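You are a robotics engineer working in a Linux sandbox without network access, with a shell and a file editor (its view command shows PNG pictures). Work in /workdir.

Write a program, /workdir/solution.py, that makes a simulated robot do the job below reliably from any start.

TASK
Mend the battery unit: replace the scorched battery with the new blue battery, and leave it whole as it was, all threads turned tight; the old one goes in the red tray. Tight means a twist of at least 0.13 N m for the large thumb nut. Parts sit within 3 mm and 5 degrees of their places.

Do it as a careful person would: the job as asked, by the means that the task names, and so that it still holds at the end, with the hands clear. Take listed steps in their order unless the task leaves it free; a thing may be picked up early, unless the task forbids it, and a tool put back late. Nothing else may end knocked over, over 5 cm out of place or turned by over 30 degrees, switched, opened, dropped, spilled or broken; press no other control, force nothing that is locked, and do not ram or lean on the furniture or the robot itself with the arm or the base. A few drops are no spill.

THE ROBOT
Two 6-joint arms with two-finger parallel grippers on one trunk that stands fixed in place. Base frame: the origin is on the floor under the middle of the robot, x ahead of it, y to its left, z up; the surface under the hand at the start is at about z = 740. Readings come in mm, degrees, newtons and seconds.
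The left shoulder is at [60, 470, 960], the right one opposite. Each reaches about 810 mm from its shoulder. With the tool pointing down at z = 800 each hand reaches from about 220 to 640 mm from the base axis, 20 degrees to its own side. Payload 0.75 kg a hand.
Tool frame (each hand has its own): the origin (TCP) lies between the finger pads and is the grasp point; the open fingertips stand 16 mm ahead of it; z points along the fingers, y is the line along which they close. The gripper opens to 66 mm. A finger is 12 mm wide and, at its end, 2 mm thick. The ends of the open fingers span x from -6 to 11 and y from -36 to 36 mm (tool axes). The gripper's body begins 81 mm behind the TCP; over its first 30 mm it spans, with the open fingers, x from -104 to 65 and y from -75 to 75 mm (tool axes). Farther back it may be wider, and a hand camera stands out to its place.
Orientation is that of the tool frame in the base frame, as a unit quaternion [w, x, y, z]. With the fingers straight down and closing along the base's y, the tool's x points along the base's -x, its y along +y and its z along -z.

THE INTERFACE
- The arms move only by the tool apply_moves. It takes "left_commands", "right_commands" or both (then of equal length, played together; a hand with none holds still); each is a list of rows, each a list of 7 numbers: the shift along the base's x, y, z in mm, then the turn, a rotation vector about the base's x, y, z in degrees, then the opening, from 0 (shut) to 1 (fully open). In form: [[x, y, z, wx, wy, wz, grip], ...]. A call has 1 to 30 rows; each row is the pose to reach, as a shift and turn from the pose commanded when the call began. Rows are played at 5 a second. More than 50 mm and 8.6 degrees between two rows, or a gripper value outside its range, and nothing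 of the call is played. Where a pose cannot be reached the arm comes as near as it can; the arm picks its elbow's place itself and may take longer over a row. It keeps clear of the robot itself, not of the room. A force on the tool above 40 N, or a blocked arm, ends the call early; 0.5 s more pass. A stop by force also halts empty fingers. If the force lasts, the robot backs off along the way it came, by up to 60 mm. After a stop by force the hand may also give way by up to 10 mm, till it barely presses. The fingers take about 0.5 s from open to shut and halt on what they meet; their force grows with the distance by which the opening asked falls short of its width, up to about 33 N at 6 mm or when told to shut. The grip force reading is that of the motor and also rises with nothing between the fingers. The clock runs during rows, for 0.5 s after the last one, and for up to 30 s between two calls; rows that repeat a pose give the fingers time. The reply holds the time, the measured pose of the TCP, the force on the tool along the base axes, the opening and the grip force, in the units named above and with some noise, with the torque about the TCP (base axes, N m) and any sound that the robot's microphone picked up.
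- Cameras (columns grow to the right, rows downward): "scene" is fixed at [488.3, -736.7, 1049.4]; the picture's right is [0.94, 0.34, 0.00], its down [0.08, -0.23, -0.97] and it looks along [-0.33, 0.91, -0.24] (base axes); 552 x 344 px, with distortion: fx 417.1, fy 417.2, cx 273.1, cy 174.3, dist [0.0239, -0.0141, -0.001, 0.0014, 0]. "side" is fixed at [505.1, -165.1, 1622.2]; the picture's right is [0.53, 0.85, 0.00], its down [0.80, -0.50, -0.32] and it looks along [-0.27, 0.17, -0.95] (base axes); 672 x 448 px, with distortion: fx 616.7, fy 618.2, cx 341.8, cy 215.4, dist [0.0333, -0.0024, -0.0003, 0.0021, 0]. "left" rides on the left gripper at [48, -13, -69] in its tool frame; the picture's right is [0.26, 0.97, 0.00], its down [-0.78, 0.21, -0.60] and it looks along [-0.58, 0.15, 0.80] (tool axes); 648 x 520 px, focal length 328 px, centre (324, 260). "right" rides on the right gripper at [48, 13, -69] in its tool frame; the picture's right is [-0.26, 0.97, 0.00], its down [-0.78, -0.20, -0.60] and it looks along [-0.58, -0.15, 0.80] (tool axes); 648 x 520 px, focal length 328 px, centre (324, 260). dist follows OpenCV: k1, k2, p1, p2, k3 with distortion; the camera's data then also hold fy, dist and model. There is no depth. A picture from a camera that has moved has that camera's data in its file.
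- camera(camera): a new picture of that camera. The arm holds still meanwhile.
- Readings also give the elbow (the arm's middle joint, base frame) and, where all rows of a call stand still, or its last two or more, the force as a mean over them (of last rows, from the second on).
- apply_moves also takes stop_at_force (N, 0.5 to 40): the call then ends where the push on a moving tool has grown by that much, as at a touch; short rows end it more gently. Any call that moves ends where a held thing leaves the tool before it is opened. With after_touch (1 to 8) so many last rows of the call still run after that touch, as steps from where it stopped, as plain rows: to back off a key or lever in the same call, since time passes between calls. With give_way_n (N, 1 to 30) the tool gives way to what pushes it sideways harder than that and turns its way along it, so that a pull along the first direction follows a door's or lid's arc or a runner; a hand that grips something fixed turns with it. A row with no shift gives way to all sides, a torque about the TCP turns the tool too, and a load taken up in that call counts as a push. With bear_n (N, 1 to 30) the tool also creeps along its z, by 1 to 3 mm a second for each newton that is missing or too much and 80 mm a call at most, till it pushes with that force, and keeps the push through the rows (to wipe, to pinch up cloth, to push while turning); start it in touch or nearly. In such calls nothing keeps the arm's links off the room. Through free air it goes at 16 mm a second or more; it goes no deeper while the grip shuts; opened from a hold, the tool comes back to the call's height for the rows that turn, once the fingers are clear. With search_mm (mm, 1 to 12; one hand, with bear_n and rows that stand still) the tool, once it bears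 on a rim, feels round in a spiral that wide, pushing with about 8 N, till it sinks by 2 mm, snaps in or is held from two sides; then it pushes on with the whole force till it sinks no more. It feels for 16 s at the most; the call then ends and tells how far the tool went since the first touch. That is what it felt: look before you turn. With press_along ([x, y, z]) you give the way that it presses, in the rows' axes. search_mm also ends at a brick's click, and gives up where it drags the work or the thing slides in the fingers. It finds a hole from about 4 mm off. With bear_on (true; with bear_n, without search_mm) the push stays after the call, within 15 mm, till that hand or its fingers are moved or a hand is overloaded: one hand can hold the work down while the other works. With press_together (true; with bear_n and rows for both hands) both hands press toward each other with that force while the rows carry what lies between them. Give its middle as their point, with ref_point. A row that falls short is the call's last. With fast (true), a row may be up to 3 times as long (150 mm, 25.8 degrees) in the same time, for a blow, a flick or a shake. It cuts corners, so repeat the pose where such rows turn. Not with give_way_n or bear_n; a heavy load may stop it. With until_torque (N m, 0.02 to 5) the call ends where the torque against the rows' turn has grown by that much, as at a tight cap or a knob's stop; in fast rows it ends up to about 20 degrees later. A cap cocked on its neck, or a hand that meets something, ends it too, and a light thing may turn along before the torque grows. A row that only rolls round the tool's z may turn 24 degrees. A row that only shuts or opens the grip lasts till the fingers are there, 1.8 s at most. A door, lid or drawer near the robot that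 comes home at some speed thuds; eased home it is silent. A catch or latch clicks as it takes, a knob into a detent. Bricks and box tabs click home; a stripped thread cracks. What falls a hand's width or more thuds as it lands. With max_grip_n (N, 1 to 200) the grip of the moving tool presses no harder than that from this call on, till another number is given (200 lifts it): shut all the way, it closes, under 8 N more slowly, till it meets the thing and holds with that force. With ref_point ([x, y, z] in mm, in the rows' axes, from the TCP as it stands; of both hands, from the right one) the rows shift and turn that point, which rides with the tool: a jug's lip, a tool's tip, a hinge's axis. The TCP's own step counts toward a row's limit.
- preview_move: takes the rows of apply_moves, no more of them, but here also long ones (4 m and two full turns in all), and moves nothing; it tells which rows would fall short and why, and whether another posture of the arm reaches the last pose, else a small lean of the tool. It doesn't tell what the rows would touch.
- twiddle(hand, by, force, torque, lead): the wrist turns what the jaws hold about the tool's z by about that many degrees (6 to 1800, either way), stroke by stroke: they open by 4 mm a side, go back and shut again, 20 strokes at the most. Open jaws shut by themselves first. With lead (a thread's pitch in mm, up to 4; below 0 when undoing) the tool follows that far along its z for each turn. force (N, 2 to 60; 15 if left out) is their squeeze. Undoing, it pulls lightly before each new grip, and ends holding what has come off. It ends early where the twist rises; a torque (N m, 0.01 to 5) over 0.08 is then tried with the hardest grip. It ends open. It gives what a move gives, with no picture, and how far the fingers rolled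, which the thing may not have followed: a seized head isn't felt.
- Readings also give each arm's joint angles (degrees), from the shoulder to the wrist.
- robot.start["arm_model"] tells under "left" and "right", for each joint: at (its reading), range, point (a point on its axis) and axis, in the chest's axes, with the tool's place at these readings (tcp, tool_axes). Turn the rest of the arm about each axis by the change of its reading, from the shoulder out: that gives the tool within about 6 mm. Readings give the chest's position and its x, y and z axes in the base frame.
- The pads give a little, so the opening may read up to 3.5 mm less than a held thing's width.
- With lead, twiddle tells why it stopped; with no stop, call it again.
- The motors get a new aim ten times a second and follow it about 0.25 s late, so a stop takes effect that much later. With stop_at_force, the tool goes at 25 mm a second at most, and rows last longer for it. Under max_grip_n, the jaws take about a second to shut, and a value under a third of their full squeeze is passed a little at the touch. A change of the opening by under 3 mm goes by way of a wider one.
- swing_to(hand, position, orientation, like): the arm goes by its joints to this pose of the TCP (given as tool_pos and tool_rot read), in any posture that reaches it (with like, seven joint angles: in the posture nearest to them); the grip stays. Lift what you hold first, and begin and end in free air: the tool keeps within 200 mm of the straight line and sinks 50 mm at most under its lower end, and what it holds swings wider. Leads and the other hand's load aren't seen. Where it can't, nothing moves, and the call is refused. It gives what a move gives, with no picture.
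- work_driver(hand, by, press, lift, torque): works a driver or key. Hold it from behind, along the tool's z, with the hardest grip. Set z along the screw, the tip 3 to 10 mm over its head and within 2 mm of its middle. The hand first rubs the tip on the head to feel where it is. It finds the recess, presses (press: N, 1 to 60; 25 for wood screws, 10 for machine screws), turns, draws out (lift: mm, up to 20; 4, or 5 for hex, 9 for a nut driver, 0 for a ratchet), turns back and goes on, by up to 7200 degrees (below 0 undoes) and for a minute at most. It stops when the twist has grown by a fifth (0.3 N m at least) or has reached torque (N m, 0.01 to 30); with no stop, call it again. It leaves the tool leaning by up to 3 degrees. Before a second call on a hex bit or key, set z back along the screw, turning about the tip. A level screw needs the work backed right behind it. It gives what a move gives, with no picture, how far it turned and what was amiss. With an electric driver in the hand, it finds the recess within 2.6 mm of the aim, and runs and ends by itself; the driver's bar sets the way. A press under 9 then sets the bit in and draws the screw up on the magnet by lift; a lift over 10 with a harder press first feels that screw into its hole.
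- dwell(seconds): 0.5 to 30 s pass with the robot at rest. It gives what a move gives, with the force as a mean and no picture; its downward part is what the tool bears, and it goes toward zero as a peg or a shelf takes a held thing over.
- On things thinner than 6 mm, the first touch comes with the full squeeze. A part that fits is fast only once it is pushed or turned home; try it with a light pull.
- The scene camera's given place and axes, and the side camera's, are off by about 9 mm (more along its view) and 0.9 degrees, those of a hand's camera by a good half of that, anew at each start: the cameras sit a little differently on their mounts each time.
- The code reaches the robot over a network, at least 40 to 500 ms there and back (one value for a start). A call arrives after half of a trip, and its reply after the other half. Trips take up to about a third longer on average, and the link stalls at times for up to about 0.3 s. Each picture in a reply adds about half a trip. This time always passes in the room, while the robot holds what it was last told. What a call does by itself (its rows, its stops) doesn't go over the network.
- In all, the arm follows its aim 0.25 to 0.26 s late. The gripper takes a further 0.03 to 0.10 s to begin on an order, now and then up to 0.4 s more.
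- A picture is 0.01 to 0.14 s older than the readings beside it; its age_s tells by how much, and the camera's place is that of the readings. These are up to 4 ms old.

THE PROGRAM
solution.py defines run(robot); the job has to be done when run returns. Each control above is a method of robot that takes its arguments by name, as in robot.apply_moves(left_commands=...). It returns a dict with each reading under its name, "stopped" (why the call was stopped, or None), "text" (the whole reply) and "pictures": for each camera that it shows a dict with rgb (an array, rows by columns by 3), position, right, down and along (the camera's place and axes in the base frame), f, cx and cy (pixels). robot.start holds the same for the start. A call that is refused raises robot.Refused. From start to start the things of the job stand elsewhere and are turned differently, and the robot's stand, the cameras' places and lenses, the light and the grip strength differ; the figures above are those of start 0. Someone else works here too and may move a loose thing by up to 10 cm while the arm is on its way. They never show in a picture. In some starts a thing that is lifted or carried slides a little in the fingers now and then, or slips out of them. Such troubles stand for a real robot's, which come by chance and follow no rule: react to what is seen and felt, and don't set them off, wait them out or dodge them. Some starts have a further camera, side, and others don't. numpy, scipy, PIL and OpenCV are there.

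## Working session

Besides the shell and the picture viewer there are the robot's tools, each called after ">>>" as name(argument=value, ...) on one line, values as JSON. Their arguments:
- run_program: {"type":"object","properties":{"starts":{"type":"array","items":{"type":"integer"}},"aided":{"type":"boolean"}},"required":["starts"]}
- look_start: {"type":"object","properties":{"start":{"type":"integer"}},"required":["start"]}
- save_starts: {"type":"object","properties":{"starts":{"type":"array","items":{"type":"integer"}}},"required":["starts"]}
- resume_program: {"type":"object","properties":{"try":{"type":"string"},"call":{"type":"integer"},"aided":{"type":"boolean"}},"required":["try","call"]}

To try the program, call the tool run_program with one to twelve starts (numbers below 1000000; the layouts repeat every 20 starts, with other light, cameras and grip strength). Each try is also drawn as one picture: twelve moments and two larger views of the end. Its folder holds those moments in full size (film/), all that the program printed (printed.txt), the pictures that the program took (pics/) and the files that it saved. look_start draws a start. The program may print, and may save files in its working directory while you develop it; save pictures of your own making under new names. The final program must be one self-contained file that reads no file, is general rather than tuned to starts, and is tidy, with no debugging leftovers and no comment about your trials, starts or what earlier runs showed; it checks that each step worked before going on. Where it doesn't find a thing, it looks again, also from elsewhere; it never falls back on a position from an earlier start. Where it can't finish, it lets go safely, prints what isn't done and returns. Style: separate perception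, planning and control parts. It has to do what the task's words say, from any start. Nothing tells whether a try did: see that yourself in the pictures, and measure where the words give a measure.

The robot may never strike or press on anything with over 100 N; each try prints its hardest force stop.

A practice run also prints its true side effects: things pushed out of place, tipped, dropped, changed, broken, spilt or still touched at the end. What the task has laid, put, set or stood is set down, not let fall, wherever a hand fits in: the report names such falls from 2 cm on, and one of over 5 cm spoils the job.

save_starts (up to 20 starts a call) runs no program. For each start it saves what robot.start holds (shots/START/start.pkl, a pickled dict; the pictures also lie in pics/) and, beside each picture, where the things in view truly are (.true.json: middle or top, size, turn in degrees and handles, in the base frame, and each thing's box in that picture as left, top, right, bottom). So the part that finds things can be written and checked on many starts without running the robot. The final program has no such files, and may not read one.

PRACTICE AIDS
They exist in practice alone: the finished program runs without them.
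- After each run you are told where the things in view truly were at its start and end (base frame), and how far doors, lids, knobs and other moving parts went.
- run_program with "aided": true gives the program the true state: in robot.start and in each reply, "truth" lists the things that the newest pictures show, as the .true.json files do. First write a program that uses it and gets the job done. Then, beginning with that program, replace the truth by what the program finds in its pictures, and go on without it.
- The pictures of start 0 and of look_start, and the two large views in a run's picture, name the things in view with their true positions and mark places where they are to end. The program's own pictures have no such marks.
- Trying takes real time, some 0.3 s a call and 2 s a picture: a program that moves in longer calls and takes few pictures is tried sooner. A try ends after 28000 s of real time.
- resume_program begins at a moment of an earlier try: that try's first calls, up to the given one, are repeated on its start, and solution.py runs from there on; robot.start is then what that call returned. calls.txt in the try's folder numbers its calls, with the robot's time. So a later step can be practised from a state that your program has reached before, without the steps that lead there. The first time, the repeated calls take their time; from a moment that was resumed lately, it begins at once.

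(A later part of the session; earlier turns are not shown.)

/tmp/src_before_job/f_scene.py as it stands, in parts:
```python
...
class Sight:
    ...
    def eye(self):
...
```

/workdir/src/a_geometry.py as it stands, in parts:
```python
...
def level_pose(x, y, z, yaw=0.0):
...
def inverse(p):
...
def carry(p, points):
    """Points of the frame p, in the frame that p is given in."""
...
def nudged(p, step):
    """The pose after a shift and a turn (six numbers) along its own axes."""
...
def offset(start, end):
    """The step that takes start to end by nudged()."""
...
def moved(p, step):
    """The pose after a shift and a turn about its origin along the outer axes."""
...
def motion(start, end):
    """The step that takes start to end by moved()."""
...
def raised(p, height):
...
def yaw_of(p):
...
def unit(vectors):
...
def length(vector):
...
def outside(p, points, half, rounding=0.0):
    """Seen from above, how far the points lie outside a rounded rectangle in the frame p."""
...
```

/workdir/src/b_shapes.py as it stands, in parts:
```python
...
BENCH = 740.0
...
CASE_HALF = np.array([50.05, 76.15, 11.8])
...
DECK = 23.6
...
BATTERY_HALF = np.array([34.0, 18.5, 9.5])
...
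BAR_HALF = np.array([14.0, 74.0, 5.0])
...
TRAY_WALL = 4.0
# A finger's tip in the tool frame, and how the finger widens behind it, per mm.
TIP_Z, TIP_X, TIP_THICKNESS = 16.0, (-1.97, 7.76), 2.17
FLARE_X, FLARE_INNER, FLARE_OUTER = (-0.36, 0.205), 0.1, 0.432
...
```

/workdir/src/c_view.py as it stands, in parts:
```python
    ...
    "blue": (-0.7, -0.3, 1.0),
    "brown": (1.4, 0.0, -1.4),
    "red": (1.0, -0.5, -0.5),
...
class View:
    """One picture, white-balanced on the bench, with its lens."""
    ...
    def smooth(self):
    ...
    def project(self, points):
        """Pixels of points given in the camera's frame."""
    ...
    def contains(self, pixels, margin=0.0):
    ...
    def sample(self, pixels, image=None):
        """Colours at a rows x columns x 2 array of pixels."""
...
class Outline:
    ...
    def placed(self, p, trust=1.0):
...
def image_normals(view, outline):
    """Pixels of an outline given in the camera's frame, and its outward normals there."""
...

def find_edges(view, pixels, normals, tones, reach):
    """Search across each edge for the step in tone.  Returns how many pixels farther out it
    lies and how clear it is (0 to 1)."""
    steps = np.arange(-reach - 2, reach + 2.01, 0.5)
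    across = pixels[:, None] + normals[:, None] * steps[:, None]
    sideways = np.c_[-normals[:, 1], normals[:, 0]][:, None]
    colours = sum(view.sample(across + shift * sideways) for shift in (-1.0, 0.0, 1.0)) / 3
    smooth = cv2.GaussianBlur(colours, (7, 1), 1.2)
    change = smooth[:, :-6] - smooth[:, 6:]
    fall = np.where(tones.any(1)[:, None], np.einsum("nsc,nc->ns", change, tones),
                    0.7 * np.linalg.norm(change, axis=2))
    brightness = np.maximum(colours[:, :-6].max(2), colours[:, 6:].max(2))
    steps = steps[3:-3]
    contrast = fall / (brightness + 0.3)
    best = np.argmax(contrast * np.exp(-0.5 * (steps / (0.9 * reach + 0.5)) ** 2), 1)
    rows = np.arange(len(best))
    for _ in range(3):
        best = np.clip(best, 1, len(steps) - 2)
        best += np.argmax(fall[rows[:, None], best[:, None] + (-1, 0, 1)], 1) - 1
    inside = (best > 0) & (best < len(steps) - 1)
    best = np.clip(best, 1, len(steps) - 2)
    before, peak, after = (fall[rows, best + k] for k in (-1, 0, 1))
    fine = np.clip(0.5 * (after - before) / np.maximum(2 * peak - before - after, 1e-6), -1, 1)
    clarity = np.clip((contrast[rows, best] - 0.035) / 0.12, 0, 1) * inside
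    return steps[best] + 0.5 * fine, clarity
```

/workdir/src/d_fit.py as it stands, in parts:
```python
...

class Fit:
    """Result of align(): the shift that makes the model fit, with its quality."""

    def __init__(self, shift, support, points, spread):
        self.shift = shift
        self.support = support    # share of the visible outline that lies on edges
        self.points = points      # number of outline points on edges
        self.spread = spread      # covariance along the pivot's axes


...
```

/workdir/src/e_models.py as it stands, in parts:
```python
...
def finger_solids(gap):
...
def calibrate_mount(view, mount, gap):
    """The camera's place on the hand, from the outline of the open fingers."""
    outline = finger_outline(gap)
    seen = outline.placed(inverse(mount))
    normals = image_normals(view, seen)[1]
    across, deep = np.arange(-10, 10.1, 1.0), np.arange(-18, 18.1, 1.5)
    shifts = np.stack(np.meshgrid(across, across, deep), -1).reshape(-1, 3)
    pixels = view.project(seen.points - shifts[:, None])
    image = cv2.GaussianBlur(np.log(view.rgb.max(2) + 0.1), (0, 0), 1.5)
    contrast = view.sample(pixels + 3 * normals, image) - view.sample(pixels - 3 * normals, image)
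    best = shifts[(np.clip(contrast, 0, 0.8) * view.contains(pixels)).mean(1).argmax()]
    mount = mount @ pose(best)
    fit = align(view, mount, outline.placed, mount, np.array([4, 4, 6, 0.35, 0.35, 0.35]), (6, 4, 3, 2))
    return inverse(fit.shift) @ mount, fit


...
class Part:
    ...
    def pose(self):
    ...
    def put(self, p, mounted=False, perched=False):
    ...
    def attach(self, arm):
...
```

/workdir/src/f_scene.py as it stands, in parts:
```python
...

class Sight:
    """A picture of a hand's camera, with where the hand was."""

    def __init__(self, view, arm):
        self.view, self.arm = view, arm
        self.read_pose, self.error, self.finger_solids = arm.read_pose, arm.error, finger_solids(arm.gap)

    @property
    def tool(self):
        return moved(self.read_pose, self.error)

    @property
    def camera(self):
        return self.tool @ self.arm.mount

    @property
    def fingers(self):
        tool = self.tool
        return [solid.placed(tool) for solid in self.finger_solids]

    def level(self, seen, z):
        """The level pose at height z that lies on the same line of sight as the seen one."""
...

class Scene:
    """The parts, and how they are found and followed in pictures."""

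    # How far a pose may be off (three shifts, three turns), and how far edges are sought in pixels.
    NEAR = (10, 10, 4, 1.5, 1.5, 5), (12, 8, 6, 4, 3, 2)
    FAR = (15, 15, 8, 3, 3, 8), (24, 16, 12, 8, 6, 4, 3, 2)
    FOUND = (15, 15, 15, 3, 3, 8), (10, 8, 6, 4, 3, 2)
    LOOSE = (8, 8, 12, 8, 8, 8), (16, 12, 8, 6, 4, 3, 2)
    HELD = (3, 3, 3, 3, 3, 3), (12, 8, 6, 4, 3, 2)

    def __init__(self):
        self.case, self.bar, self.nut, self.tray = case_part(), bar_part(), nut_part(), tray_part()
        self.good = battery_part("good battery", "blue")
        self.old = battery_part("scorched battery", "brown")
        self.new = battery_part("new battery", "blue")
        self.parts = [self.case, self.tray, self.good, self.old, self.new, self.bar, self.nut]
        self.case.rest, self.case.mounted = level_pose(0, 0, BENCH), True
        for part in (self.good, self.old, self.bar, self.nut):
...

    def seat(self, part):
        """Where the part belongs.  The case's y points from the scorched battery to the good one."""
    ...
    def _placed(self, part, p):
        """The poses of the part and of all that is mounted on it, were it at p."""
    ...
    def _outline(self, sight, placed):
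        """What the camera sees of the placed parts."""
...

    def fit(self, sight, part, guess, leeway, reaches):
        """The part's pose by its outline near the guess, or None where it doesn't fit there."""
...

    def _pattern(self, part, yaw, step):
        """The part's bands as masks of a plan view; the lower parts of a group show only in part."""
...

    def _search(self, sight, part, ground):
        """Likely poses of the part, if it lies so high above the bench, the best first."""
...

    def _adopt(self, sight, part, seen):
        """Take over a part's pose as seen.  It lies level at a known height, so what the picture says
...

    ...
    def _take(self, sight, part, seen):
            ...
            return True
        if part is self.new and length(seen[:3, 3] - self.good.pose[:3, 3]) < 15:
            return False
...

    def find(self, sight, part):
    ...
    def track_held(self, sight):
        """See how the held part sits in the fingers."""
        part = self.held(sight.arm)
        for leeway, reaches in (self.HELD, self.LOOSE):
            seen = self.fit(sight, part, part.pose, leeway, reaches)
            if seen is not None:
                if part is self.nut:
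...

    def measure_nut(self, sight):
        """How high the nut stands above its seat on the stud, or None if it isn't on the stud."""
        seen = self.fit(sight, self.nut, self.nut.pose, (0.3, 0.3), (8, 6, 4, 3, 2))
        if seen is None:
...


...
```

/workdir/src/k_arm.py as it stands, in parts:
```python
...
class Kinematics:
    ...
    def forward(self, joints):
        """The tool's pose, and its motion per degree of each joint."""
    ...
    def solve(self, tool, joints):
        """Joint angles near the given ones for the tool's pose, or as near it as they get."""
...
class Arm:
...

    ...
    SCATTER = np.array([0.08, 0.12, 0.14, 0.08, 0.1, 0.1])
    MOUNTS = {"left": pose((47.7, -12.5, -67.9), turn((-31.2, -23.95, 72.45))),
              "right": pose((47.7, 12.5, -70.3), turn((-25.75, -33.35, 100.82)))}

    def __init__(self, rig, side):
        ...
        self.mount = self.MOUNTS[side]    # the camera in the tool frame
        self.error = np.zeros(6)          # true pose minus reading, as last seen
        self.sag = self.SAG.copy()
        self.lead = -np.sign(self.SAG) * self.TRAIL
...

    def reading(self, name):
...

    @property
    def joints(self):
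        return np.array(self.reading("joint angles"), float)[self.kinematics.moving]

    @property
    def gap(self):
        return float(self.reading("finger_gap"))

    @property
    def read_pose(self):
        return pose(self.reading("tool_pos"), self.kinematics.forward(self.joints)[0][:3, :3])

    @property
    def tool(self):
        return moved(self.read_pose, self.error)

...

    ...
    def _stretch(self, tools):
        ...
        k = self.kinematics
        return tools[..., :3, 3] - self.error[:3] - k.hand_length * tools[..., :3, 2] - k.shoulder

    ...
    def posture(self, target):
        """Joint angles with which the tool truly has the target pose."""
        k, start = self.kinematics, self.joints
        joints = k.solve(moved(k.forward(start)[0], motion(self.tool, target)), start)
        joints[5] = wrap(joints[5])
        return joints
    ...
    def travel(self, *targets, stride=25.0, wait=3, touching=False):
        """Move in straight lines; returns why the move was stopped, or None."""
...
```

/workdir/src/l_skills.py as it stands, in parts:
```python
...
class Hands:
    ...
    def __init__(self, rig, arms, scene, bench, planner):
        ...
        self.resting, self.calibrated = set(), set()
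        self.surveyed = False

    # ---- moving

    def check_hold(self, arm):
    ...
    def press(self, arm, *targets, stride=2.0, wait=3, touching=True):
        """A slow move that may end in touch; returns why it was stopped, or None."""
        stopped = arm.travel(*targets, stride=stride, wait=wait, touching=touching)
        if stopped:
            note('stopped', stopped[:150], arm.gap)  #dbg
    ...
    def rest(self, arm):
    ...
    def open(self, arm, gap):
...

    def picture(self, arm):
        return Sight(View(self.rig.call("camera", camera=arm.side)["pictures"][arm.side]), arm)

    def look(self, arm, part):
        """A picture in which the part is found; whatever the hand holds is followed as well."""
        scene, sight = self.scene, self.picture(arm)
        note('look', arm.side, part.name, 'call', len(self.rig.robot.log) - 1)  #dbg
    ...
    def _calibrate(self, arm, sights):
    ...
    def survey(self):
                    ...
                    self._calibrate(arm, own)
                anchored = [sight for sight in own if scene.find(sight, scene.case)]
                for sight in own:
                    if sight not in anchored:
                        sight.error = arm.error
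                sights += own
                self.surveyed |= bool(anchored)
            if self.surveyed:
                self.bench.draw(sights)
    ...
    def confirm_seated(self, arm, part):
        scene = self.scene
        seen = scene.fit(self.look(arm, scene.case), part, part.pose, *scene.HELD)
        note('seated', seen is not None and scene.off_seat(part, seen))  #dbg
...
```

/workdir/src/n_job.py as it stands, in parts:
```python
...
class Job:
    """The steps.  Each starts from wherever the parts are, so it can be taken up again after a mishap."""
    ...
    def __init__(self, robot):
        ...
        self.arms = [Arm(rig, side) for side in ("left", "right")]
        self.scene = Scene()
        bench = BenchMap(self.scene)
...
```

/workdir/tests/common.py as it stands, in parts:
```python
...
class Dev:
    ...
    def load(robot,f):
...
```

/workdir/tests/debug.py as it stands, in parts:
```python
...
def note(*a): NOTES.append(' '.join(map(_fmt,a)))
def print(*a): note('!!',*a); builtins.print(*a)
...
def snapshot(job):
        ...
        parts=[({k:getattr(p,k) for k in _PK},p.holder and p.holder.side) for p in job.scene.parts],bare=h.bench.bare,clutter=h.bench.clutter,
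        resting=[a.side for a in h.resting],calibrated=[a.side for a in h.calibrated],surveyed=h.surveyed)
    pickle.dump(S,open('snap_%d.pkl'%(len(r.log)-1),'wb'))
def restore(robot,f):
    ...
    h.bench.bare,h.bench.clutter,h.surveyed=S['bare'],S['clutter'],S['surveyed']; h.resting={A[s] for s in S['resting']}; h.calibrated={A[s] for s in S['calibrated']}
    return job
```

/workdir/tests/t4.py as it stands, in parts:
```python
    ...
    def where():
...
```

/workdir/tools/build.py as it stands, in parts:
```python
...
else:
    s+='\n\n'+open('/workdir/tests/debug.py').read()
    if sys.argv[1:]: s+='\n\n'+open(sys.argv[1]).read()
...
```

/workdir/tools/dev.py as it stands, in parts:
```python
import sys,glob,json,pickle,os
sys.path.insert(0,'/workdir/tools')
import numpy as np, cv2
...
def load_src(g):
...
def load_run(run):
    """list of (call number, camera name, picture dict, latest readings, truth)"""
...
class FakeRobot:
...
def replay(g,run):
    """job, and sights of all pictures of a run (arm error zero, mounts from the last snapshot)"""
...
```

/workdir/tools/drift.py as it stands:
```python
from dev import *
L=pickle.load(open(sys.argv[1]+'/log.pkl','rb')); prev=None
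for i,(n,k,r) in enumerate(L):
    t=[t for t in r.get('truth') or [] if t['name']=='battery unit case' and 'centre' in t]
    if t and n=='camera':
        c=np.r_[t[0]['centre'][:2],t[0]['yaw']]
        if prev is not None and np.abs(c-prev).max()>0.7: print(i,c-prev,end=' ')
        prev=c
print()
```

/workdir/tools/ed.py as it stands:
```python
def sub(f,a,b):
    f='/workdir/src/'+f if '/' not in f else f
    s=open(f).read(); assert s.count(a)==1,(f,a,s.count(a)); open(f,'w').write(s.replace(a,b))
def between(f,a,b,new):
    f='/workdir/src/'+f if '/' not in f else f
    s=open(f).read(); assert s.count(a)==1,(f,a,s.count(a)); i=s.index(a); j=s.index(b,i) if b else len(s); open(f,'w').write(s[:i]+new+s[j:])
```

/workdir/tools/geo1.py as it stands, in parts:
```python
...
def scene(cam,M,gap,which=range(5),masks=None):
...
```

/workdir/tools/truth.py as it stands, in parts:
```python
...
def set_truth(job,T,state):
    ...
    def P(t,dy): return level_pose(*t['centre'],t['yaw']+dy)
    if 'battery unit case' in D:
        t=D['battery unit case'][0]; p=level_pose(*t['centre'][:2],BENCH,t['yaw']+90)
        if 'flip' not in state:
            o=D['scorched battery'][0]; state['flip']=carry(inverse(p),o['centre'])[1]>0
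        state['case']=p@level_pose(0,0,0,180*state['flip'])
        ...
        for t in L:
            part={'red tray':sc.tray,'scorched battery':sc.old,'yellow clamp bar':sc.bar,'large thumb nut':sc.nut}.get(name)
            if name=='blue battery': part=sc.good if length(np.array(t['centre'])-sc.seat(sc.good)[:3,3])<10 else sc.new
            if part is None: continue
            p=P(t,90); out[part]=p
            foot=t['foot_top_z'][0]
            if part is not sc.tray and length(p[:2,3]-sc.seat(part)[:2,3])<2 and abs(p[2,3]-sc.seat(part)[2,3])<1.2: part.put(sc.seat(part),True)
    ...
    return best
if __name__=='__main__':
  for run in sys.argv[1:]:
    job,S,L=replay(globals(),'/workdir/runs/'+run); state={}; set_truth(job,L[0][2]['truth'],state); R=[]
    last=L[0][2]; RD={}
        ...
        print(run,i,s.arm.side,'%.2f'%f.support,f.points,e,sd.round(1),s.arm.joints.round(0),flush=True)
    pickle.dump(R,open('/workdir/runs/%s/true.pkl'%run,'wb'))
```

```bash
cd /workdir/tools; cat > /tmp/e2.py <<'E'
import sys; sys.path.insert(0,'/workdir/tools')
from dev import *
from scipy.optimize import least_squares
load_src(globals())
for run in ['021_start0','022_start1','022_start4','022_start5','022_start19']:
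    R=pickle.load(open('/workdir/runs/%s/true.pkl'%run,'rb'))
    job,S,L=replay(globals(),'/workdir/runs/'+run); A={a.side:a for a in job.arms}
    for side in ('left','right'):
        G=[r for r in R if r['side']==side and r['ok'] and r['support']>0.7 and np.sqrt(np.diag(r['spread']))[:3].max()<2.5]
        if len(G)<10: continue
        k=A[side].kinematics
        Wt=[np.linalg.inv(np.linalg.cholesky(4*r['spread']+np.diag([.5,.5,.4,.15,.15,.15])**2)) for r in G]
        def res(p,mode,raw=False):
            out=[]
            for r,w in zip(G,Wt):
                q=r['q']
                t=moved(r['read'],motion(k.forward(q)[0],k.forward(q+p[:6])[0]))
                if 'b' in mode: t=moved(t,np.r_[p[6:9],0,0,0])
                if 'm' in mode: t=nudged(t,p[12:18])
                e=offset(r['pivot'],t@inverse(r['tool'])@r['pivot'])
                out.append(e if raw else w@e)
            return np.array(out) if raw else np.r_[np.ravel(out),p[:6]/5,p[6:12]/5,p[12:15]/1,p[15:]/.7]
        for mode in ('','b','m','bm'):
            s=least_squares(res,np.zeros(18),args=(mode,),loss='soft_l1'); E=res(s.x,mode,True); good=np.array([np.sqrt(np.diag(r['spread']))[:3].max()<.6 for r in G])
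            print(run,side,len(G),'%-2s'%mode,'cost %.2f'%(s.cost/len(G)),'rms',np.sqrt((E[good]**2).mean(0)),s.x[:6].round(1),s.x[6:9].round(1),s.x[12:].round(1))
E
python3 /tmp/e2.py
```

```text
021_start0 left 35    cost 1.64 rms [0.49 0.56 0.32 0.14 0.25 0.22] [ 0.   0.1 -0.1 -0.1 -0.1 -2.7] [0. 0. 0.] [0. 0. 0. 0. 0. 0.]
021_start0 left 35 b  cost 1.63 rms [0.48 0.55 0.32 0.14 0.26 0.22] [ 0.1  0.1  0.  -0.1 -0.2 -2.7] [ 0.6  0.2 -0. ] [0. 0. 0. 0. 0. 0.]
021_start0 left 35 m  cost 1.28 rms [0.35 0.34 0.31 0.13 0.26 0.22] [ 0.1  0.2 -0.1 -0.1 -0.1 -2.7] [0. 0. 0.] [ 0.6 -0.3 -0.2  0.   0.   0. ]
021_start0 left 35 bm cost 1.26 rms [0.33 0.32 0.3  0.13 0.25 0.22] [ 0.1  0.2 -0.2 -0.2 -0.1 -2.6] [-0.3  0.4  0.3] [ 0.6 -0.3 -0.   0.   0.   0. ]
021_start0 right 14    cost 1.22 rms [0.28 0.26 0.33 0.4  0.24 0.18] [ 0.8  0.3 -0.5 -2.2  0.2  1.2] [0. 0. 0.] [0. 0. 0. 0. 0. 0.]
021_start0 right 14 b  cost 1.09 rms [0.19 0.28 0.3  0.36 0.25 0.18] [ 0.7  0.3 -0.4 -2.3  0.1  1.1] [-0.9  1.1  1.1] [0. 0. 0. 0. 0. 0.]
021_start0 right 14 m  cost 1.13 rms [0.24 0.27 0.29 0.35 0.22 0.19] [ 0.8  0.3 -0.4 -2.3  0.1  1.2] [ 0.  0. -0.] [ 0.1 -0.3 -0.3 -0.1 -0.   0. ]
021_start0 right 14 bm cost 1.02 rms [0.18 0.27 0.28 0.33 0.23 0.19] [ 0.7  0.3 -0.4 -2.3  0.1  1.1] [-1.4  1.4  0.7] [ 0.4 -0.  -0.1 -0.1 -0.1  0. ]
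022_start1 left 49    cost 3.06 rms [0.63 0.95 0.79 0.19 0.39 0.13] [ 0.3 -0.6  0.7  0.5 -1.3 -0.7] [0. 0. 0.] [0. 0. 0. 0. 0. 0.]
022_start1 left 49 b  cost 1.49 rms [0.49 0.52 0.53 0.18 0.44 0.13] [-0.3 -0.2 -0.2  0.4 -1.  -1.1] [-6.7 -0.8 -1.2] [0. 0. 0. 0. 0. 0.]
022_start1 left 49 m  cost 2.68 rms [0.42 0.69 0.71 0.31 0.39 0.14] [ 0.3 -0.5  0.5  0.4 -1.1 -0.6] [-0. -0. -0.] [ 0.5 -0.4 -0.1  0.1 -0.1  0. ]
022_start1 left 49 bm cost 1.19 rms [0.29 0.3  0.5  0.15 0.48 0.14] [-0.2 -0.2 -0.3  0.3 -1.1 -0.9] [-6.2 -0.  -1.6] [ 0.6 -0.1 -0.7 -0.   0.1  0. ]
022_start1 right 50    cost 1.65 rms [0.72 0.5  0.57 0.41 0.3  0.16] [ 0.1  0.  -0.1 -0.6 -0.1  2.8] [0. 0. 0.] [0. 0. 0. 0. 0. 0.]
022_start1 right 50 b  cost 1.52 rms [0.72 0.43 0.57 0.36 0.3  0.16] [ 0.1  0.1  0.2 -0.6 -0.3  2.8] [0.8 0.8 1.9] [0. 0. 0. 0. 0. 0.]
022_start1 right 50 m  cost 0.99 rms [0.44 0.41 0.53 0.26 0.37 0.14] [ 0.3 -0.1  0.1 -0.9 -0.3  2.9] [ 0. -0. -0.] [ 0.8 -0.  -0.1 -0.2  0.   0.1]
022_start1 right 50 bm cost 0.89 rms [0.38 0.39 0.49 0.27 0.34 0.13] [ 0.3 -0.2  0.4 -0.9 -0.3  2.9] [ 0.6  0.9 -0.4] [ 0.8  0.2 -0.4 -0.2 -0.   0.1]
022_start4 left 10    cost 2.05 rms [0.69 1.15 0.61 0.14 0.66 0.34] [ 2.5  0.1  0.2 -5.7 -1.8  0.1] [0. 0. 0.] [0. 0. 0. 0. 0. 0.]
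022_start4 left 10 b  cost 0.86 rms [0.19 0.38 0.41 0.18 0.65 0.34] [ 1.8  0.8 -0.8 -5.9 -1.4 -0.5] [-6.2 -3.7  1.8] [0. 0. 0. 0. 0. 0.]
022_start4 left 10 m  cost 1.89 rms [0.69 1.25 0.47 0.24 0.34 0.24] [ 2.7  0.1  0.2 -6.  -1.9  0.3] [ 0. -0.  0.] [ 0.5 -0.6 -0.7  0.   0.2 -0. ]
022_start4 left 10 bm cost 0.69 rms [0.28 0.15 0.31 0.2  0.26 0.24] [ 2.   0.8 -0.5 -6.1 -1.8 -0.3] [-6.7 -3.3  2.8] [ 0.8 -0.1 -0.3 -0.1  0.2  0. ]
022_start4 right 70    cost 4.83 rms [0.91 1.99 0.57 0.47 0.72 0.15] [-1.5  0.4 -1.1  2.4  2.7  3.1] [0. 0. 0.] [0. 0. 0. 0. 0. 0.]
022_start4 right 70 b  cost 2.47 rms [0.74 1.02 0.74 0.43 0.81 0.15] [-0.9 -0.2 -0.2  2.5  2.8  3.6] [ 7.  -0.9 -1.9] [0. 0. 0. 0. 0. 0.]
022_start4 right 70 m  cost 2.87 rms [0.7  1.25 0.68 0.25 0.74 0.21] [-1.3  0.1 -0.8  2.1  2.5  3.5] [-0.  0. -0.] [ 1.  -0.5  1.5  0.1  0.4  0.1]
022_start4 right 70 bm cost 1.19 rms [0.5  0.66 0.59 0.28 0.65 0.15] [-0.8 -0.  -0.2  2.3  2.4  3.8] [ 6.8 -1.3 -0.3] [ 0.8  0.1 -0.4  0.1  0.3  0.1]
022_start5 left 52    cost 3.14 rms [0.71 0.9  0.31 0.31 0.48 0.2 ] [ 1.7  0.2 -0.5 -4.6  0.1 -1.4] [0. 0. 0.] [0. 0. 0. 0. 0. 0.]
022_start5 left 52 b  cost 2.14 rms [0.65 0.85 0.39 0.23 0.43 0.2 ] [ 1.5 -0.2  0.  -4.5  0.2 -1.6] [ 0.4 -3.5 -1.5] [0. 0. 0. 0. 0. 0.]
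022_start5 left 52 m  cost 1.55 rms [0.43 0.46 0.3  0.17 0.47 0.2 ] [ 1.7  0.3 -0.6 -4.6  0.2 -1.3] [-0.  0.  0.] [ 1.  -0.1  0.1  0.1  0.3  0. ]
022_start5 left 52 bm cost 0.91 rms [0.39 0.3  0.3  0.13 0.4  0.2 ] [ 1.6 -0.   0.  -4.5  0.1 -1.4] [ 0.8 -2.6 -0.3] [ 0.7 -0.1 -0.5  0.2  0.3  0. ]
022_start19 left 68    cost 2.54 rms [0.78 1.04 0.42 0.18 0.4  0.18] [-0.1  0.7 -1.5 -0.8  2.5 -3.6] [0. 0. 0.] [0. 0. 0. 0. 0. 0.]
022_start19 left 68 b  cost 1.51 rms [0.52 0.59 0.33 0.18 0.38 0.18] [ 0.1 -0.2 -0.2 -0.7  2.2 -3.3] [ 4.6 -1.2 -2. ] [0. 0. 0. 0. 0. 0.]
022_start19 left 68 m  cost 1.74 rms [0.54 0.63 0.38 0.17 0.41 0.18] [-0.1  0.6 -1.4 -0.8  2.4 -3.4] [ 0.  0. -0.] [0.9 0.3 0.4 0.  0.  0.1]
022_start19 left 68 bm cost 1.02 rms [0.39 0.31 0.29 0.18 0.37 0.18] [ 0.2 -0.  -0.4 -0.8  2.2 -3.2] [ 4.5 -0.4 -1.9] [ 0.6  0.  -0.1  0.1  0.   0.1]
022_start19 right 15    cost 2.43 rms [0.64 0.61 0.93 0.49 0.61 0.17] [ 0.6  0.7 -0.5 -2.3  0.1 -1.1] [0. 0. 0.] [0. 0. 0. 0. 0. 0.]
022_start19 right 15 b  cost 1.86 rms [0.46 0.46 0.63 0.3  0.8  0.17] [ 0.6  1.  -0.2 -2.3 -0.2 -1. ] [1.2 1.1 4.9] [0. 0. 0. 0. 0. 0.]
022_start19 right 15 m  cost 1.41 rms [0.41 0.29 0.77 0.34 0.52 0.16] [ 0.7  0.8 -0.6 -2.6 -0.  -0.8] [-0. -0.  0.] [ 1.   0.  -0.9 -0.1  0.3 -0. ]
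022_start19 right 15 bm cost 1.27 rms [0.38 0.26 0.64 0.31 0.59 0.16] [ 1.   1.1 -0.5 -2.5 -0.2 -0.6] [ 2.2 -0.9  3.5] [ 1.2 -0.6 -0.1  0.1  0.3 -0. ]
```

```bash
cd /workdir/tools; for r in 022_start4 022_start1 022_start19 022_start5; do python3 drift.py ../runs/$r; done; python3 - <<'E'
from dev import *
L=pickle.load(open('../runs/022_start4/log.pkl','rb'))
for i in (0,30,99,167,190,225,270,310):
    r=L[i][2]; print(i,[ (t['centre'],t['yaw']) for t in r['truth'] if 'case' in t['name']], L[i-1][2].get('right_tool_pos'), L[i-1][2].get('right_joint angles'))
print(L[0][2]['chest position'])
E
```

```text
30 [-1. -1. -1.] 80 [-1. -1.  0.] 
265 [0. 2. 0.] 282 [1. 0. 0.] 
302 [ 0. -1.  0.] 310 [ 0.  0. -1.] 321 [-3.  0. -2.] 330 [ 0.  0. -1.] 365 [-1.  1.  0.] 
50 [0. 1. 0.] 68 [-1.  0.  0.] 271 [-1.  2.  0.] 289 [-1.  1. -1.] 306 [-2.  2.  0.] 314 [-1.  0. -1.] 
0 [([465.0, -40.0, 765.0], -90.0)] [300.0, -328.9, 995.2] [30.6, -12.9, 0.0, 116.6, -0.2, 77.6, 30.7]
30 [([464.0, -41.0, 765.0], -91.0)] [463.5, -31.8, 821.5] [48.2, 60.3, 0.0, 36.6, -2.5, 80.8, 164.7]
99 [([463.0, -42.0, 765.0], -91.0)] [460.9, -31.7, 815.6] [48.2, 60.1, 0.0, 38.0, -2.0, 79.8, -45.1]
167 [([463.0, -42.0, 765.0], -91.0)] [439.3, -68.3, 788.8] [47.0, 50.8, 0.0, 61.8, -1.1, 65.9, -137.4]
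190 [([463.0, -42.0, 765.0], -91.0)] [440.2, -24.0, 814.5] [50.2, 57.9, 0.0, 42.6, -2.0, 78.0, -44.4]
225 [([463.0, -42.0, 765.0], -91.0)] [443.9, -24.6, 810.3] [50.0, 58.3, 0.0, 42.7, -2.5, 77.0, -44.0]
270 [([463.0, -42.0, 765.0], -91.0)] [461.3, -14.3, 804.6] [49.0, 68.4, 0.0, 23.8, -1.2, 86.0, -45.0]
310 [([463.0, -42.0, 765.0], -91.0)] [467.7, -10.7, 807.8] [48.8, 65.8, 0.0, 28.3, -1.3, 81.1, -45.4]
[0.1, 0.1, 960.0]
```

```bash
cd /workdir; cp -r src /tmp/src_022; cd tools; python3 - <<'E'
from ed import *
sub('b_shapes.py','16.0, (-1.97, 7.76), 2.17','16.0, (-1.17, 8.56), 2.17')
sub('k_arm.py','pose((47.7, -12.5, -67.9)','pose((48.5, -12.5, -67.9)')
sub('k_arm.py','pose((47.7, 12.5, -70.3)','pose((48.5, 12.5, -70.3)')
sub('c_view.py','"brown": (1.4, 0.0, -1.4),','"brown": (0.1, 1.9, -2.0),')
open('/workdir/src/d_fit.py','w').write('''

# What align() finds.  step: how the pivot has to be nudged; spread: the covariance of that step;
# support: the share of the visible outline that lies on edges; points: how many of its points do;
# surprise: by how many standard deviations the step exceeds what was expected.
Fit = namedtuple("Fit", "step spread support points surprise")


def align(view, camera, outline_from, pivot, doubt, reaches, start=np.zeros(6)):
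    """Move a model until its outline lies on the picture's edges.

    outline_from(shift) gives the visible outline of the model when moved by shift.  The model moves
    and turns about the pivot; doubt is the covariance of that step.  Edges are sought ever more
    closely, by the reaches in pixels."""
    prior = np.linalg.inv(doubt)
    step, to_camera = start, inverse(camera)
    for reach in reaches:
        frame = nudged(pivot, step)
        outline = outline_from(frame @ inverse(pivot)).placed(to_camera)
        outline = outline[(outline.points[:, 2] > 20) & view.contains(view.project(outline.points), 4)]
        if len(outline) < 5:
            return Fit(np.zeros(6), doubt, 0.0, 0, 0.0)
        pixels, normals = image_normals(view, outline)
        distance, clarity = find_edges(view, pixels, normals, outline.tone, reach)
        targets = pixels + distance[:, None] * normals
        local = carry(inverse(to_camera @ frame), outline.points)

        def misses(trial):
            seen = view.project(carry(to_camera @ nudged(pivot, trial), local))
            return ((seen - targets) * normals).sum(1)

        miss = misses(step)
        slope = np.stack([(misses(step + 0.01 * e) - miss) / 0.01 for e in np.eye(6)], 1)
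        for scale in np.geomspace(reach, max(0.6, reach / 4), 5):
            weight = 0.5 * clarity * outline.trust / (1 + (miss / scale) ** 2) ** 2
            information = slope.T @ (slope * weight[:, None]) + prior
            step = step - np.linalg.solve(information, slope.T @ (weight * miss) + prior @ step)
            miss = misses(step)
    on_edge = (np.abs(miss) < 1.2) & (clarity > 0.3)
    return Fit(step, np.linalg.inv(information), float(outline.trust @ on_edge / outline.trust.sum()),
               int(on_edge.sum()), float(np.sqrt(step @ prior @ step)))


def likely_steps(view, camera, outline, pivot, span, count=3):
    """Try an outline all over a span (across, up and round) of the pivot; returns the steps that
    lay it best on the picture's edges."""
    to_camera = inverse(camera)
    seen = outline.placed(to_camera)
    outline = outline[(seen.points[:, 2] > 20) & view.contains(view.project(seen.points), -30)]
    outline = outline[::len(outline) // 150 + 1]
    if len(outline) < 10:
        return []
    seen, local = outline.placed(to_camera), carry(inverse(pivot), outline.points)
    normals = image_normals(view, seen)[1]
    size = 4.5 * np.median(seen.points[:, 2]) / view.focal[0]
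    across, up, round_ = (np.arange(-count, count + 1) * size * stride for count, stride
                          in zip(np.minimum(span // (size * np.array([1, 2.5, 1.4])), (15, 2, 5)), (1, 2.5, 1.4)))
    slides = np.stack(np.meshgrid(across, across, [0.0]), -1).reshape(-1, 3)
    trials = np.array([(0, 0, z, 0, 0, yaw) for z in up for yaw in round_])
    scores = np.zeros((len(trials), len(slides)))
    for k, trial in enumerate(trials):
        pixels = view.project(carry(to_camera @ pivot, carry(nudged(np.eye(4), trial), local) + slides[:, None]))
        inner, outer = (view.sample(pixels + side * normals, view.smooth) for side in (-3.5, 3.5))
        contrast = fall_in_tone(inner - outer, outline.tone) / (np.maximum(inner, outer).max(2) + 0.3)
        scores[k] = (np.clip(contrast / 0.2, -0.5, 1) * view.contains(pixels)) @ outline.trust
    steps = []
    for _ in range(count):
        k, s = np.unravel_index(scores.argmax(), scores.shape)
        steps.append(trials[k] + np.r_[slides[s], 0, 0, 0])
        scores[:, np.linalg.norm(slides - slides[s], axis=1) < 3 * size] = -np.inf
    return steps


def best_fit(view, camera, outline_from, pivot, doubt):
    """align() from where the model is expected and, unless that fits well, from other likely starts."""
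    fits = [align(view, camera, outline_from, pivot, doubt, (10, 6, 4, 3, 2))]
    if fits[0].support < 0.85:
        deviation = np.sqrt(np.diag(doubt))
        span = 3 * np.array([deviation[:2].max() + 1, deviation[2], deviation[5]])
        fits += [align(view, camera, outline_from, pivot, doubt, (6, 4, 3, 2), step)
                 for step in likely_steps(view, camera, outline_from(np.eye(4)), pivot, span)]
    return max(fits, key=lambda fit: fit.points * fit.support - fit.surprise ** 2)
''')
sub('c_view.py','''def find_edges(view''','''def fall_in_tone(change, tones):
    """How much of each tone a change in colour makes; the last but one axis runs along the tones."""
    return np.where(tones.any(-1), (change * tones).sum(-1), 0.7 * np.linalg.norm(change, axis=-1))


def find_edges(view''')
sub('c_view.py','''    change = smooth[:, :-6] - smooth[:, 6:]
    fall = np.where(tones.any(1)[:, None], np.einsum("nsc,nc->ns", change, tones),
                    0.7 * np.linalg.norm(change, axis=2))
''','''    fall = fall_in_tone(smooth[:, :-6] - smooth[:, 6:], tones[:, None])
''')
sub('c_view.py','''"""How much of each tone a change in colour makes; the last but one axis runs along the tones."""''','''"""How much of each tone there is in a change of colour."""''')
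E
tail -45 /workdir/src/c_view.py | head -5; grep -n "class Solid" /workdir/src/*.py; grep -n "class Solid" /tmp/src_022/*.py
```

```text
            out *= np.sign(out @ middle)
            weight = trust * (foot_trust if middle[2] < 0 else 1.0)
            if weight > 0:
                edge = middle + rounding * out
                parts.append(line_outline(edge - run, edge + run, out, tone, weight))
/tmp/src_022/d_fit.py:3:class Solid:
```

```bash
cd /workdir/tools; python3 - <<'E'
from ed import *
old=open('/tmp/src_022/d_fit.py').read()
head=old[:old.index('class Fit:')].rstrip('\n')+'\n'
new=open('/workdir/src/d_fit.py').read()
open('/workdir/src/d_fit.py','w').write(head+new)
sub('e_models.py','''    fit = align(view, mount, outline.placed, mount, np.array([4, 4, 6, 0.35, 0.35, 0.35]), (6, 4, 3, 2))
    return inverse(fit.shift) @ mount, fit
''','''    fit = align(view, mount, outline.placed, mount, np.diag(np.square([4, 4, 6, 0.35, 0.35, 0.35])), (6, 4, 3, 2))
    return mount @ inverse(nudged(np.eye(4), fit.step)), fit
''')
between('f_scene.py','class Sight:','    @property\n    def camera','''class Sight:
    """A picture of a hand's camera, with where the hand was."""

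    def __init__(self, view, arm):
        self.view, self.arm = view, arm
        self.joints, self.place, self.finger_solids = arm.joints, arm.place, finger_solids(arm.gap)

    @property
    def tool(self):
        return self.arm.true_pose(self.joints, self.place)

''')
sub('f_scene.py','''class Scene:
''','''class Registration:
    """A Kalman filter for how far the arms' readings are off, and for where the case stands.

    An arm's error is an offset of each joint, a shift of its foot, and a passing rest at the tool
    that changes with the posture.  The filter's last three numbers are the case's x, y and yaw."""

    LASTING = (1.5, 0.6, 0.7, 3.5, 2.0, 3.0, 4.0, 3.0, 2.0)
    PASSING = (0.8, 0.8, 0.7, 0.4, 0.5, 0.25)

    def __init__(self, arms):
        self.columns = {arm: np.arange(15 * k, 15 * k + 15) for k, arm in enumerate(arms)}
        self.covariance = np.diag(np.square(np.r_[np.tile(self.LASTING + self.PASSING, len(arms)), 0, 0, 0]))
        self.looked_from = {arm: arm.tool for arm in arms}
        for arm in arms:    # the joints' offsets largely cancel in the tool's place
            effect = self._tool_effect(arm, arm.joints)[:3]
            gain = self.covariance @ effect.T @ np.linalg.inv(self.doubt(effect) + 5.0 ** 2 * np.eye(3))
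            self.covariance -= gain @ effect @ self.covariance

    def _tool_effect(self, arm, joints):
        effect = np.zeros((6, len(self.covariance)))
        effect[:, self.columns[arm]] = np.c_[arm.kinematics.forward(joints)[1], np.eye(6)[:, :3], np.eye(6)]
        return effect

    def effect(self, sight, pivot, case=None):
        """The step that the pivot seems to make for each of the filter's numbers; it may ride on the case."""
        def lever(origin):
            result = np.eye(6)
            result[:3, 3:] = np.radians(np.cross(np.eye(3), pivot[:3, 3] - origin[:3, 3])).T
            return np.kron(np.eye(2), pivot[:3, :3].T) @ result

        effect = -lever(sight.tool) @ self._tool_effect(sight.arm, sight.joints)
        if case is not None:
            effect[:, -3:] = lever(case)[:, (0, 1, 5)]
        return effect

    def doubt(self, effect):
        return effect @ self.covariance @ effect.T

    def learn(self, effect, doubt, fit):
        """Correct the arms by a fit; returns the correction of the case."""
        gain = self.covariance @ effect.T @ np.linalg.inv(doubt)
        self.covariance += gain @ (fit.spread - doubt) @ gain.T
        change = gain @ fit.step
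        for arm, columns in self.columns.items():
            arm.error = arm.error + change[columns]
        return np.r_[change[-3:-1], 0, 0, 0, change[-1]]

    def follow(self, arm):
        """Let the passing error fade by the way that the arm has gone since it last looked."""
        way, self.looked_from[arm] = motion(self.looked_from[arm], arm.tool), arm.tool
        keep = np.exp(-0.03 - (length(way[:3]) + length(way[3:])) / 150)
        passing = self.columns[arm][-6:]
        self.covariance[passing] *= keep
        self.covariance[:, passing] *= keep
        self.covariance[passing, passing] += (1 - keep ** 2) * np.square(self.PASSING)
        arm.error = arm.error * np.r_[np.ones(9), np.full(6, keep)]

    def loosen_case(self, shift, yaw):
        self.covariance[-3:, -3:] += np.diag(np.square([shift, shift, yaw]))


class Scene:
''')
between('f_scene.py','    # How far a pose may be off','        self.case, self.bar','''    # How far a part may be from where it is expected: three shifts and three turns.
    FIXED = (0.2, 0.2, 0.2, 0.15, 0.15, 0.1)
    NEAR = (4, 4, 0.4, 0.4, 0.4, 3)
    FOUND = (12, 12, 10, 3, 3, 8)
    LOOSE = (8, 8, 10, 8, 8, 8)
    HELD = (3, 3, 3, 3, 3, 3)

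    def __init__(self, arms):
        self.registration = Registration(arms)
''')
between('f_scene.py','    def fit(self, sight','    def _pattern','''    def fit(self, sight, part, guess, leeway, learn=False):
        """The part's pose by its outline near the guess, or None where it doesn't fit there.
        With learn, what the leeway doesn't account for is put down to the arm and to the case."""
        pivot = guess @ pose((0, 0, DECK)) if part is self.case else guess
        if part is self.nut:    # round, and too small to tell its distance and slant well
            leeway = (*leeway[:2], min(leeway[2], 2.0), 0.3, 0.3, 0.01)
        effect = self.registration.effect(sight, pivot, self.case.pose if part.mounted else None)
        own = np.diag(np.square(leeway))
        doubt = own if part.holder else own + self.registration.doubt(effect)
        fit = best_fit(sight.view, sight.camera, lambda shift: self._outline(sight, self._placed(part, shift @ guess)),
                       pivot, doubt)
        note('    fit', part.name, round(fit.support, 2), fit.points, fit.step, np.sqrt(np.diag(fit.spread))[:3], fit.surprise)  #dbg
        support, points = (0.5, 20) if part is self.nut else (0.6, 80 if part is self.case and not learn else 28)
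        vague = max(fit.spread[0, 0], fit.spread[1, 1]) > (5.0 if part in (self.case, self.tray) else 2.5) ** 2
        if fit.support < support or fit.points < points or fit.surprise > 5.5 or vague:
            return None
        if not learn:
            return nudged(pivot, fit.step) @ inverse(pivot) @ guess
        self._put_case(moved(self.case.pose, self.registration.learn(effect, doubt, fit)))
        return nudged(guess, own @ np.linalg.solve(doubt, fit.step))

''')
between('f_scene.py','    def _adopt','        if part is self.new and length','''    def _put_case(self, p):
        for member, place in self._placed(self.case, p).items():
            member.put(place, member.mounted)

    def track(self, sight, part):
        """Follow a resting part that lies about where it is believed to; tells whether it does."""
        leeway = self.FIXED if part is self.case else self.LOOSE if part.perched else self.NEAR
        seen = self.fit(sight, part, part.pose, leeway, learn=not part.perched) if part.known else None
        if seen is not None and part is not self.case:
            part.rest = seen if part.perched else level_pose(*seen[:2, 3], part.rest[2, 3], yaw_of(seen))
        return seen is not None

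    def locate(self, sights, part):
        """Search whole pictures for a part; one that was let fall may lie on the unit."""
        grounds = [0.0]
        if part.pose is not None and part not in (self.case, self.tray):
            steps = (DECK, DECK + BATTERY_HALF[2], DECK + BATTERY_HALF[2] + 2 * BAR_HALF[2])
            grounds += steps if part is self.nut else steps[:1]
        found = [hit for sight in sights for ground in grounds for hit in self._search(sight, part, ground)]
        guesses = [(sight, guess) for _, sight, guess in sorted(found, key=lambda hit: -hit[0])[:5]]
        if part.known and part is not self.nut:
            guesses.insert(0, (sights[-1], part.pose))
        for sight, guess in guesses:
            note('   candidate', part.name, guess[:3, 3], yaw_of(guess))  #dbg
            seen = self.fit(sight, part, guess, self.LOOSE if guess[2, 3] > BENCH + DECK else self.FOUND)
            if seen is not None and self._take(sight, part, seen):
                return True
        return False

    def _take(self, sight, part, seen):
        """Accept a pose that a search has found, unless the part cannot lie there."""
        if part is self.case:
            self._put_case(sight.level(seen, BENCH))
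            self.registration.loosen_case(40, 15)
            return self.track(sight, part)
''')
sub('f_scene.py','''        for leeway, reaches in (self.HELD, self.LOOSE):
            seen = self.fit(sight, part, part.pose, leeway, reaches)
''','''        for leeway in (self.HELD, self.LOOSE):
            seen = self.fit(sight, part, part.pose, leeway)
''')
sub('f_scene.py','self.nut.pose, (0.3, 0.3), (8, 6, 4, 3, 2))','self.nut.pose, (0.3, 0.3, 1.5))')
# arm
sub('k_arm.py','''        self.error = np.zeros(6)          # true pose minus reading, as last seen
''','''        self.error = np.zeros(15)         # of the readings, as the Registration has it
''')
between('k_arm.py','    @property\n    def read_pose','    @property\n    def roll_sense','''    @property
    def place(self):
        return np.array(self.reading("tool_pos"), float)

    def true_pose(self, joints, place):
        """The tool's pose that goes with these readings."""
        offsets, foot, passing = np.split(self.error, (6, 9))
        forward = self.kinematics.forward
        return moved(pose(place - forward(joints)[0][:3, 3] + foot) @ forward(joints + offsets)[0], passing)

    @property
    def tool(self):
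        return self.true_pose(self.joints, self.place)

''')
sub('k_arm.py','tools[..., :3, 3] - self.error[:3] - k.hand_length','tools[..., :3, 3] - self.error[6:9] - k.hand_length')
sub('k_arm.py','''        k, start = self.kinematics, self.joints
        joints = k.solve(moved(k.forward(start)[0], motion(self.tool, target)), start)
''','''        k, start = self.kinematics, self.joints + self.error[:6]
        joints = k.solve(moved(k.forward(start)[0], motion(self.tool, target)), start) - self.error[:6]
''')
sub('n_job.py','self.scene = Scene()','self.scene = Scene(self.arms)')
sub('l_skills.py','''    def picture(self, arm):
''','''    def picture(self, arm):
        if self.touched:
            self.scene.registration.loosen_case(1.5, 1.0)
            self.touched = False
        self.scene.registration.follow(arm)
''')
sub('l_skills.py','''        self.surveyed = False

    # ---- moving''','''        self.surveyed = False
        self.touched = False    # the case may have been pushed since the last picture

    # ---- moving''')
sub('l_skills.py','''        stopped = arm.travel(*targets, stride=stride, wait=wait, touching=touching)
''','''        self.touched |= touching and outside(self.scene.case.pose, targets[-1][:3, 3], CASE_HALF) < 40
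        stopped = arm.travel(*targets, stride=stride, wait=wait, touching=touching)
''')
sub('l_skills.py','''                anchored = [sight for sight in own if scene.find(sight, scene.case)]
                for sight in own:
                    if sight not in anchored:
                        sight.error = arm.error
                sights += own
                self.surveyed |= bool(anchored)
''','''                self.surveyed |= any([scene.find(sight, scene.case) for sight in own])
                sights += own
''')
sub('l_skills.py','part.pose, *scene.HELD)','part.pose, scene.HELD)')
sub('/workdir/tests/debug.py',"surveyed=h.surveyed)","surveyed=h.surveyed,cov=job.scene.registration.covariance)")
sub('/workdir/tests/debug.py',"    return job","    job.scene.registration.covariance=S['cov']; job.scene.registration.looked_from={a:a.tool for a in job.arms}\n    return job")
E
grep -n "read_pose\|\.error\|\.shift" /workdir/src/*.py
```

```text
/workdir/src/f_scene.py:87:            arm.error = arm.error + change[columns]
/workdir/src/f_scene.py:98:        arm.error = arm.error * np.r_[np.ones(9), np.full(6, keep)]
/workdir/src/k_arm.py:75:        self.error = np.zeros(15)         # of the readings, as the Registration has it
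/workdir/src/k_arm.py:98:        offsets, foot, passing = np.split(self.error, (6, 9))
/workdir/src/k_arm.py:123:        return tools[..., :3, 3] - self.error[6:9] - k.hand_length * tools[..., :3, 2] - k.shoulder
/workdir/src/k_arm.py:168:        k, start = self.kinematics, self.joints + self.error[:6]
/workdir/src/k_arm.py:169:        joints = k.solve(moved(k.forward(start)[0], motion(self.tool, target)), start) - self.error[:6]
```

```bash
cd /workdir/tools; cat > refilter.py <<'E'
"""replay the pictures of aided runs through the filter; states of the parts come from the truth"""
from dev import *
load_src(globals())
LOG=[]
def note(*a): LOG.append(a)
def truth_parts(sc,T,state):
    D={}
    for t in T or []:
        if 'centre' in t: D.setdefault(t['name'],[]).append(t)
    if 'battery unit case' in D:
        t=D['battery unit case'][0]; p=level_pose(*t['centre'][:2],BENCH,t['yaw']+90)
        if 'flip' not in state: state['flip']=carry(inverse(p),D['scorched battery'][0]['centre'])[1]>0
        state['case']=p@level_pose(0,0,0,180*state['flip'])
    out={}
    for name,L in D.items():
        for t in L:
            part={'red tray':sc.tray,'scorched battery':sc.old,'yellow clamp bar':sc.bar,'large thumb nut':sc.nut}.get(name)
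            rel=inverse(state['case'])@level_pose(*t['centre'],t['yaw']+90)
            if name=='blue battery': part=sc.good if length(rel[:3,3]-(0,34,23.5))<10 else sc.new
            if part is not None: out[part]=(rel,t)
    return out
def go(run,verbose=False,hook=None):
    L,P=load_run('/workdir/runs/'+run); job=Job(FakeRobot(L[0][2])); A={a.side:a for a in job.arms}; sc=job.scene; state={}
    last_true={p:r for p,(r,t) in truth_parts(sc,L[0][2]['truth'],state).items()}; rng=np.random.default_rng(0)
    own=[];allS=[]; stats={}; prevcase=state['case']
    for n,(i,c,p,last,T) in enumerate(P):
        arm=A[c]; job.hands.rig.readings=last; sc.registration.follow(arm); s=Sight(View(p),arm); s.file=p['file']; s.call=i
        if n<6:
            own.append(s); allS.append(s)
            if n%3==2:
                job.hands._calibrate(arm,own); r=[sc.find(x,sc.case) for x in own]; own=[]
                print(run,c,'survey',r,'case',motion(state['case'],sc.case.pose)[[0,1,5]],'err',arm.error[:9].round(1))
            if n==5:
                for part in sc.parts:
                    if not part.known:
                        ok=sc.locate(allS,part); print('   ',part.name,ok and motion(last_true[part],inverse(sc.case.pose)@part.pose)[[0,1,2]])
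            continue
        TP=truth_parts(sc,T,state)
        if np.abs(motion(prevcase,state['case'])).max()>0.5 or s.tool[2,3]<BENCH+80: sc.registration.loosen_case(1.5,1)
        prevcase=state['case']
        for part in sc.parts[1:]:
            if part not in TP:
                if part.holder: part.holder=None; part.known=False
                continue
            rel,t=TP[part]; p=sc.case.pose@rel; foot=t['foot_top_z'][0]
            held=part is not sc.tray and arm.gap<38 and last[c+'_gripper_force']>15 and length(p[:3,3]-s.tool[:3,3])<30
            if held:
                if part.holder is None:
                    part.rest=p; part.holder=None; part.known=True; part.attach(arm)
                continue
            off=np.zeros(3)+99 if part is sc.tray else (inverse(sc.seat(part))@p)[:3,3]
            if length(off[:2])<2 and -1.2<off[2]<(6 if part is sc.nut else 1.2): part.put(raised(sc.seat(part),off[2]*(part is sc.nut)),True)
            elif part.holder or not part.known or part.mounted or length(rel[:3,3]-last_true[part][:3,3])>6:
                z=BENCH+part.half[2]+(TRAY_WALL if 742<foot<746 else 0)
                part.put(level_pose(*(p[:2,3]+rng.normal(0,1.5,2)),z,yaw_of(p)+rng.normal(0,1))) if foot<746 else part.put(p,perched=True)
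            last_true[part]=rel
        def rec(kind,ok):
            f=[a for a in LOG if a[0]=='    fit'][-1]; stats.setdefault(kind,[]).append((i,ok,f[2],f[3],f[6],*f[4],*f[5]))
            if verbose or (not ok and f[3]/max(f[2],.01)>45 and f[2]>0) or (ok and f[6]>3.5): print('  ',i,c,kind,ok,f[2],f[3],f[4],f[5],'%.1f'%f[6],'z %.0f'%(s.tool[2,3]-BENCH))
        h=sc.held(arm)
        if h: sc.track_held(s); rec('held '+h.name,h.sits_well)
        rec('case',sc.track(s,sc.case))
        for part in sc.parts[1:]:
            if part.known and not part.holder and not part.mounted and length(part.pose[:2,3]-s.tool[:2,3])<35: rec(part.name,sc.track(s,part))
        if sc.nut.mounted and length(sc.nut.pose[:2,3]-s.tool[:2,3])<10: rec('rise',sc.measure_nut(s) is not None)
        if hook: hook(job,s)
    for k,v in stats.items():
        v=np.array(v,float); g=v[v[:,1]>0]
        if len(g): print('  %-22s %d/%d support min %.2f med %.2f'%(k,len(g),len(v),g[:,2].min(),np.median(g[:,2])),'step rms',np.sqrt((g[:,5:11]**2).mean(0)),'max',np.abs(g[:,5:11]).max(0).round(1),'surprise med %.1f'%np.median(g[:,4]))
        else: print('  ',k,'0/',len(v))
    return job
if __name__=='__main__':
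    for run in sys.argv[1:]: go(run)
E
time (python3 refilter.py 022_start19 022_start5 > /tmp/t1.txt 2>&1 & python3 refilter.py 022_start4 022_start1  > /tmp/t2.txt 2>&1; wait); cat /tmp/t1.txt /tmp/t2.txt
```

```text
Traceback (most recent call last):
  File "/workdir/tools/refilter.py", line 73, in <module>
    for run in sys.argv[1:]: go(run)
                             ~~^^^^^
  File "/workdir/tools/refilter.py", line 24, in go
    last_true={p:r for p,(r,t) in truth_parts(sc,L[0][2]['truth'],state).items()}; rng=np.random.default_rng(0)
                                  ~~~~~~~~~~~^^^^^^^^^^^^^^^^^^^^^^^^^^^
  File "/workdir/tools/refilter.py", line 18, in truth_parts
    rel=inverse(state['case'])@level_pose(*t['centre'],t['yaw']+90)
                                                       ~^^^^^^^
KeyError: 'yaw'
Traceback (most recent call last):
  File "/workdir/tools/refilter.py", line 73, in <module>
    for run in sys.argv[1:]: go(run)
                             ~~^^^^^
  File "/workdir/tools/refilter.py", line 24, in go
    last_true={p:r for p,(r,t) in truth_parts(sc,L[0][2]['truth'],state).items()}; rng=np.random.default_rng(0)
                                  ~~~~~~~~~~~^^^^^^^^^^^^^^^^^^^^^^^^^^^
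  File "/workdir/tools/refilter.py", line 18, in truth_parts
    rel=inverse(state['case'])@level_pose(*t['centre'],t['yaw']+90)
                                                       ~^^^^^^^
KeyError: 'yaw'
real	0m1.508s
user	0m2.317s
sys	0m0.319s
```

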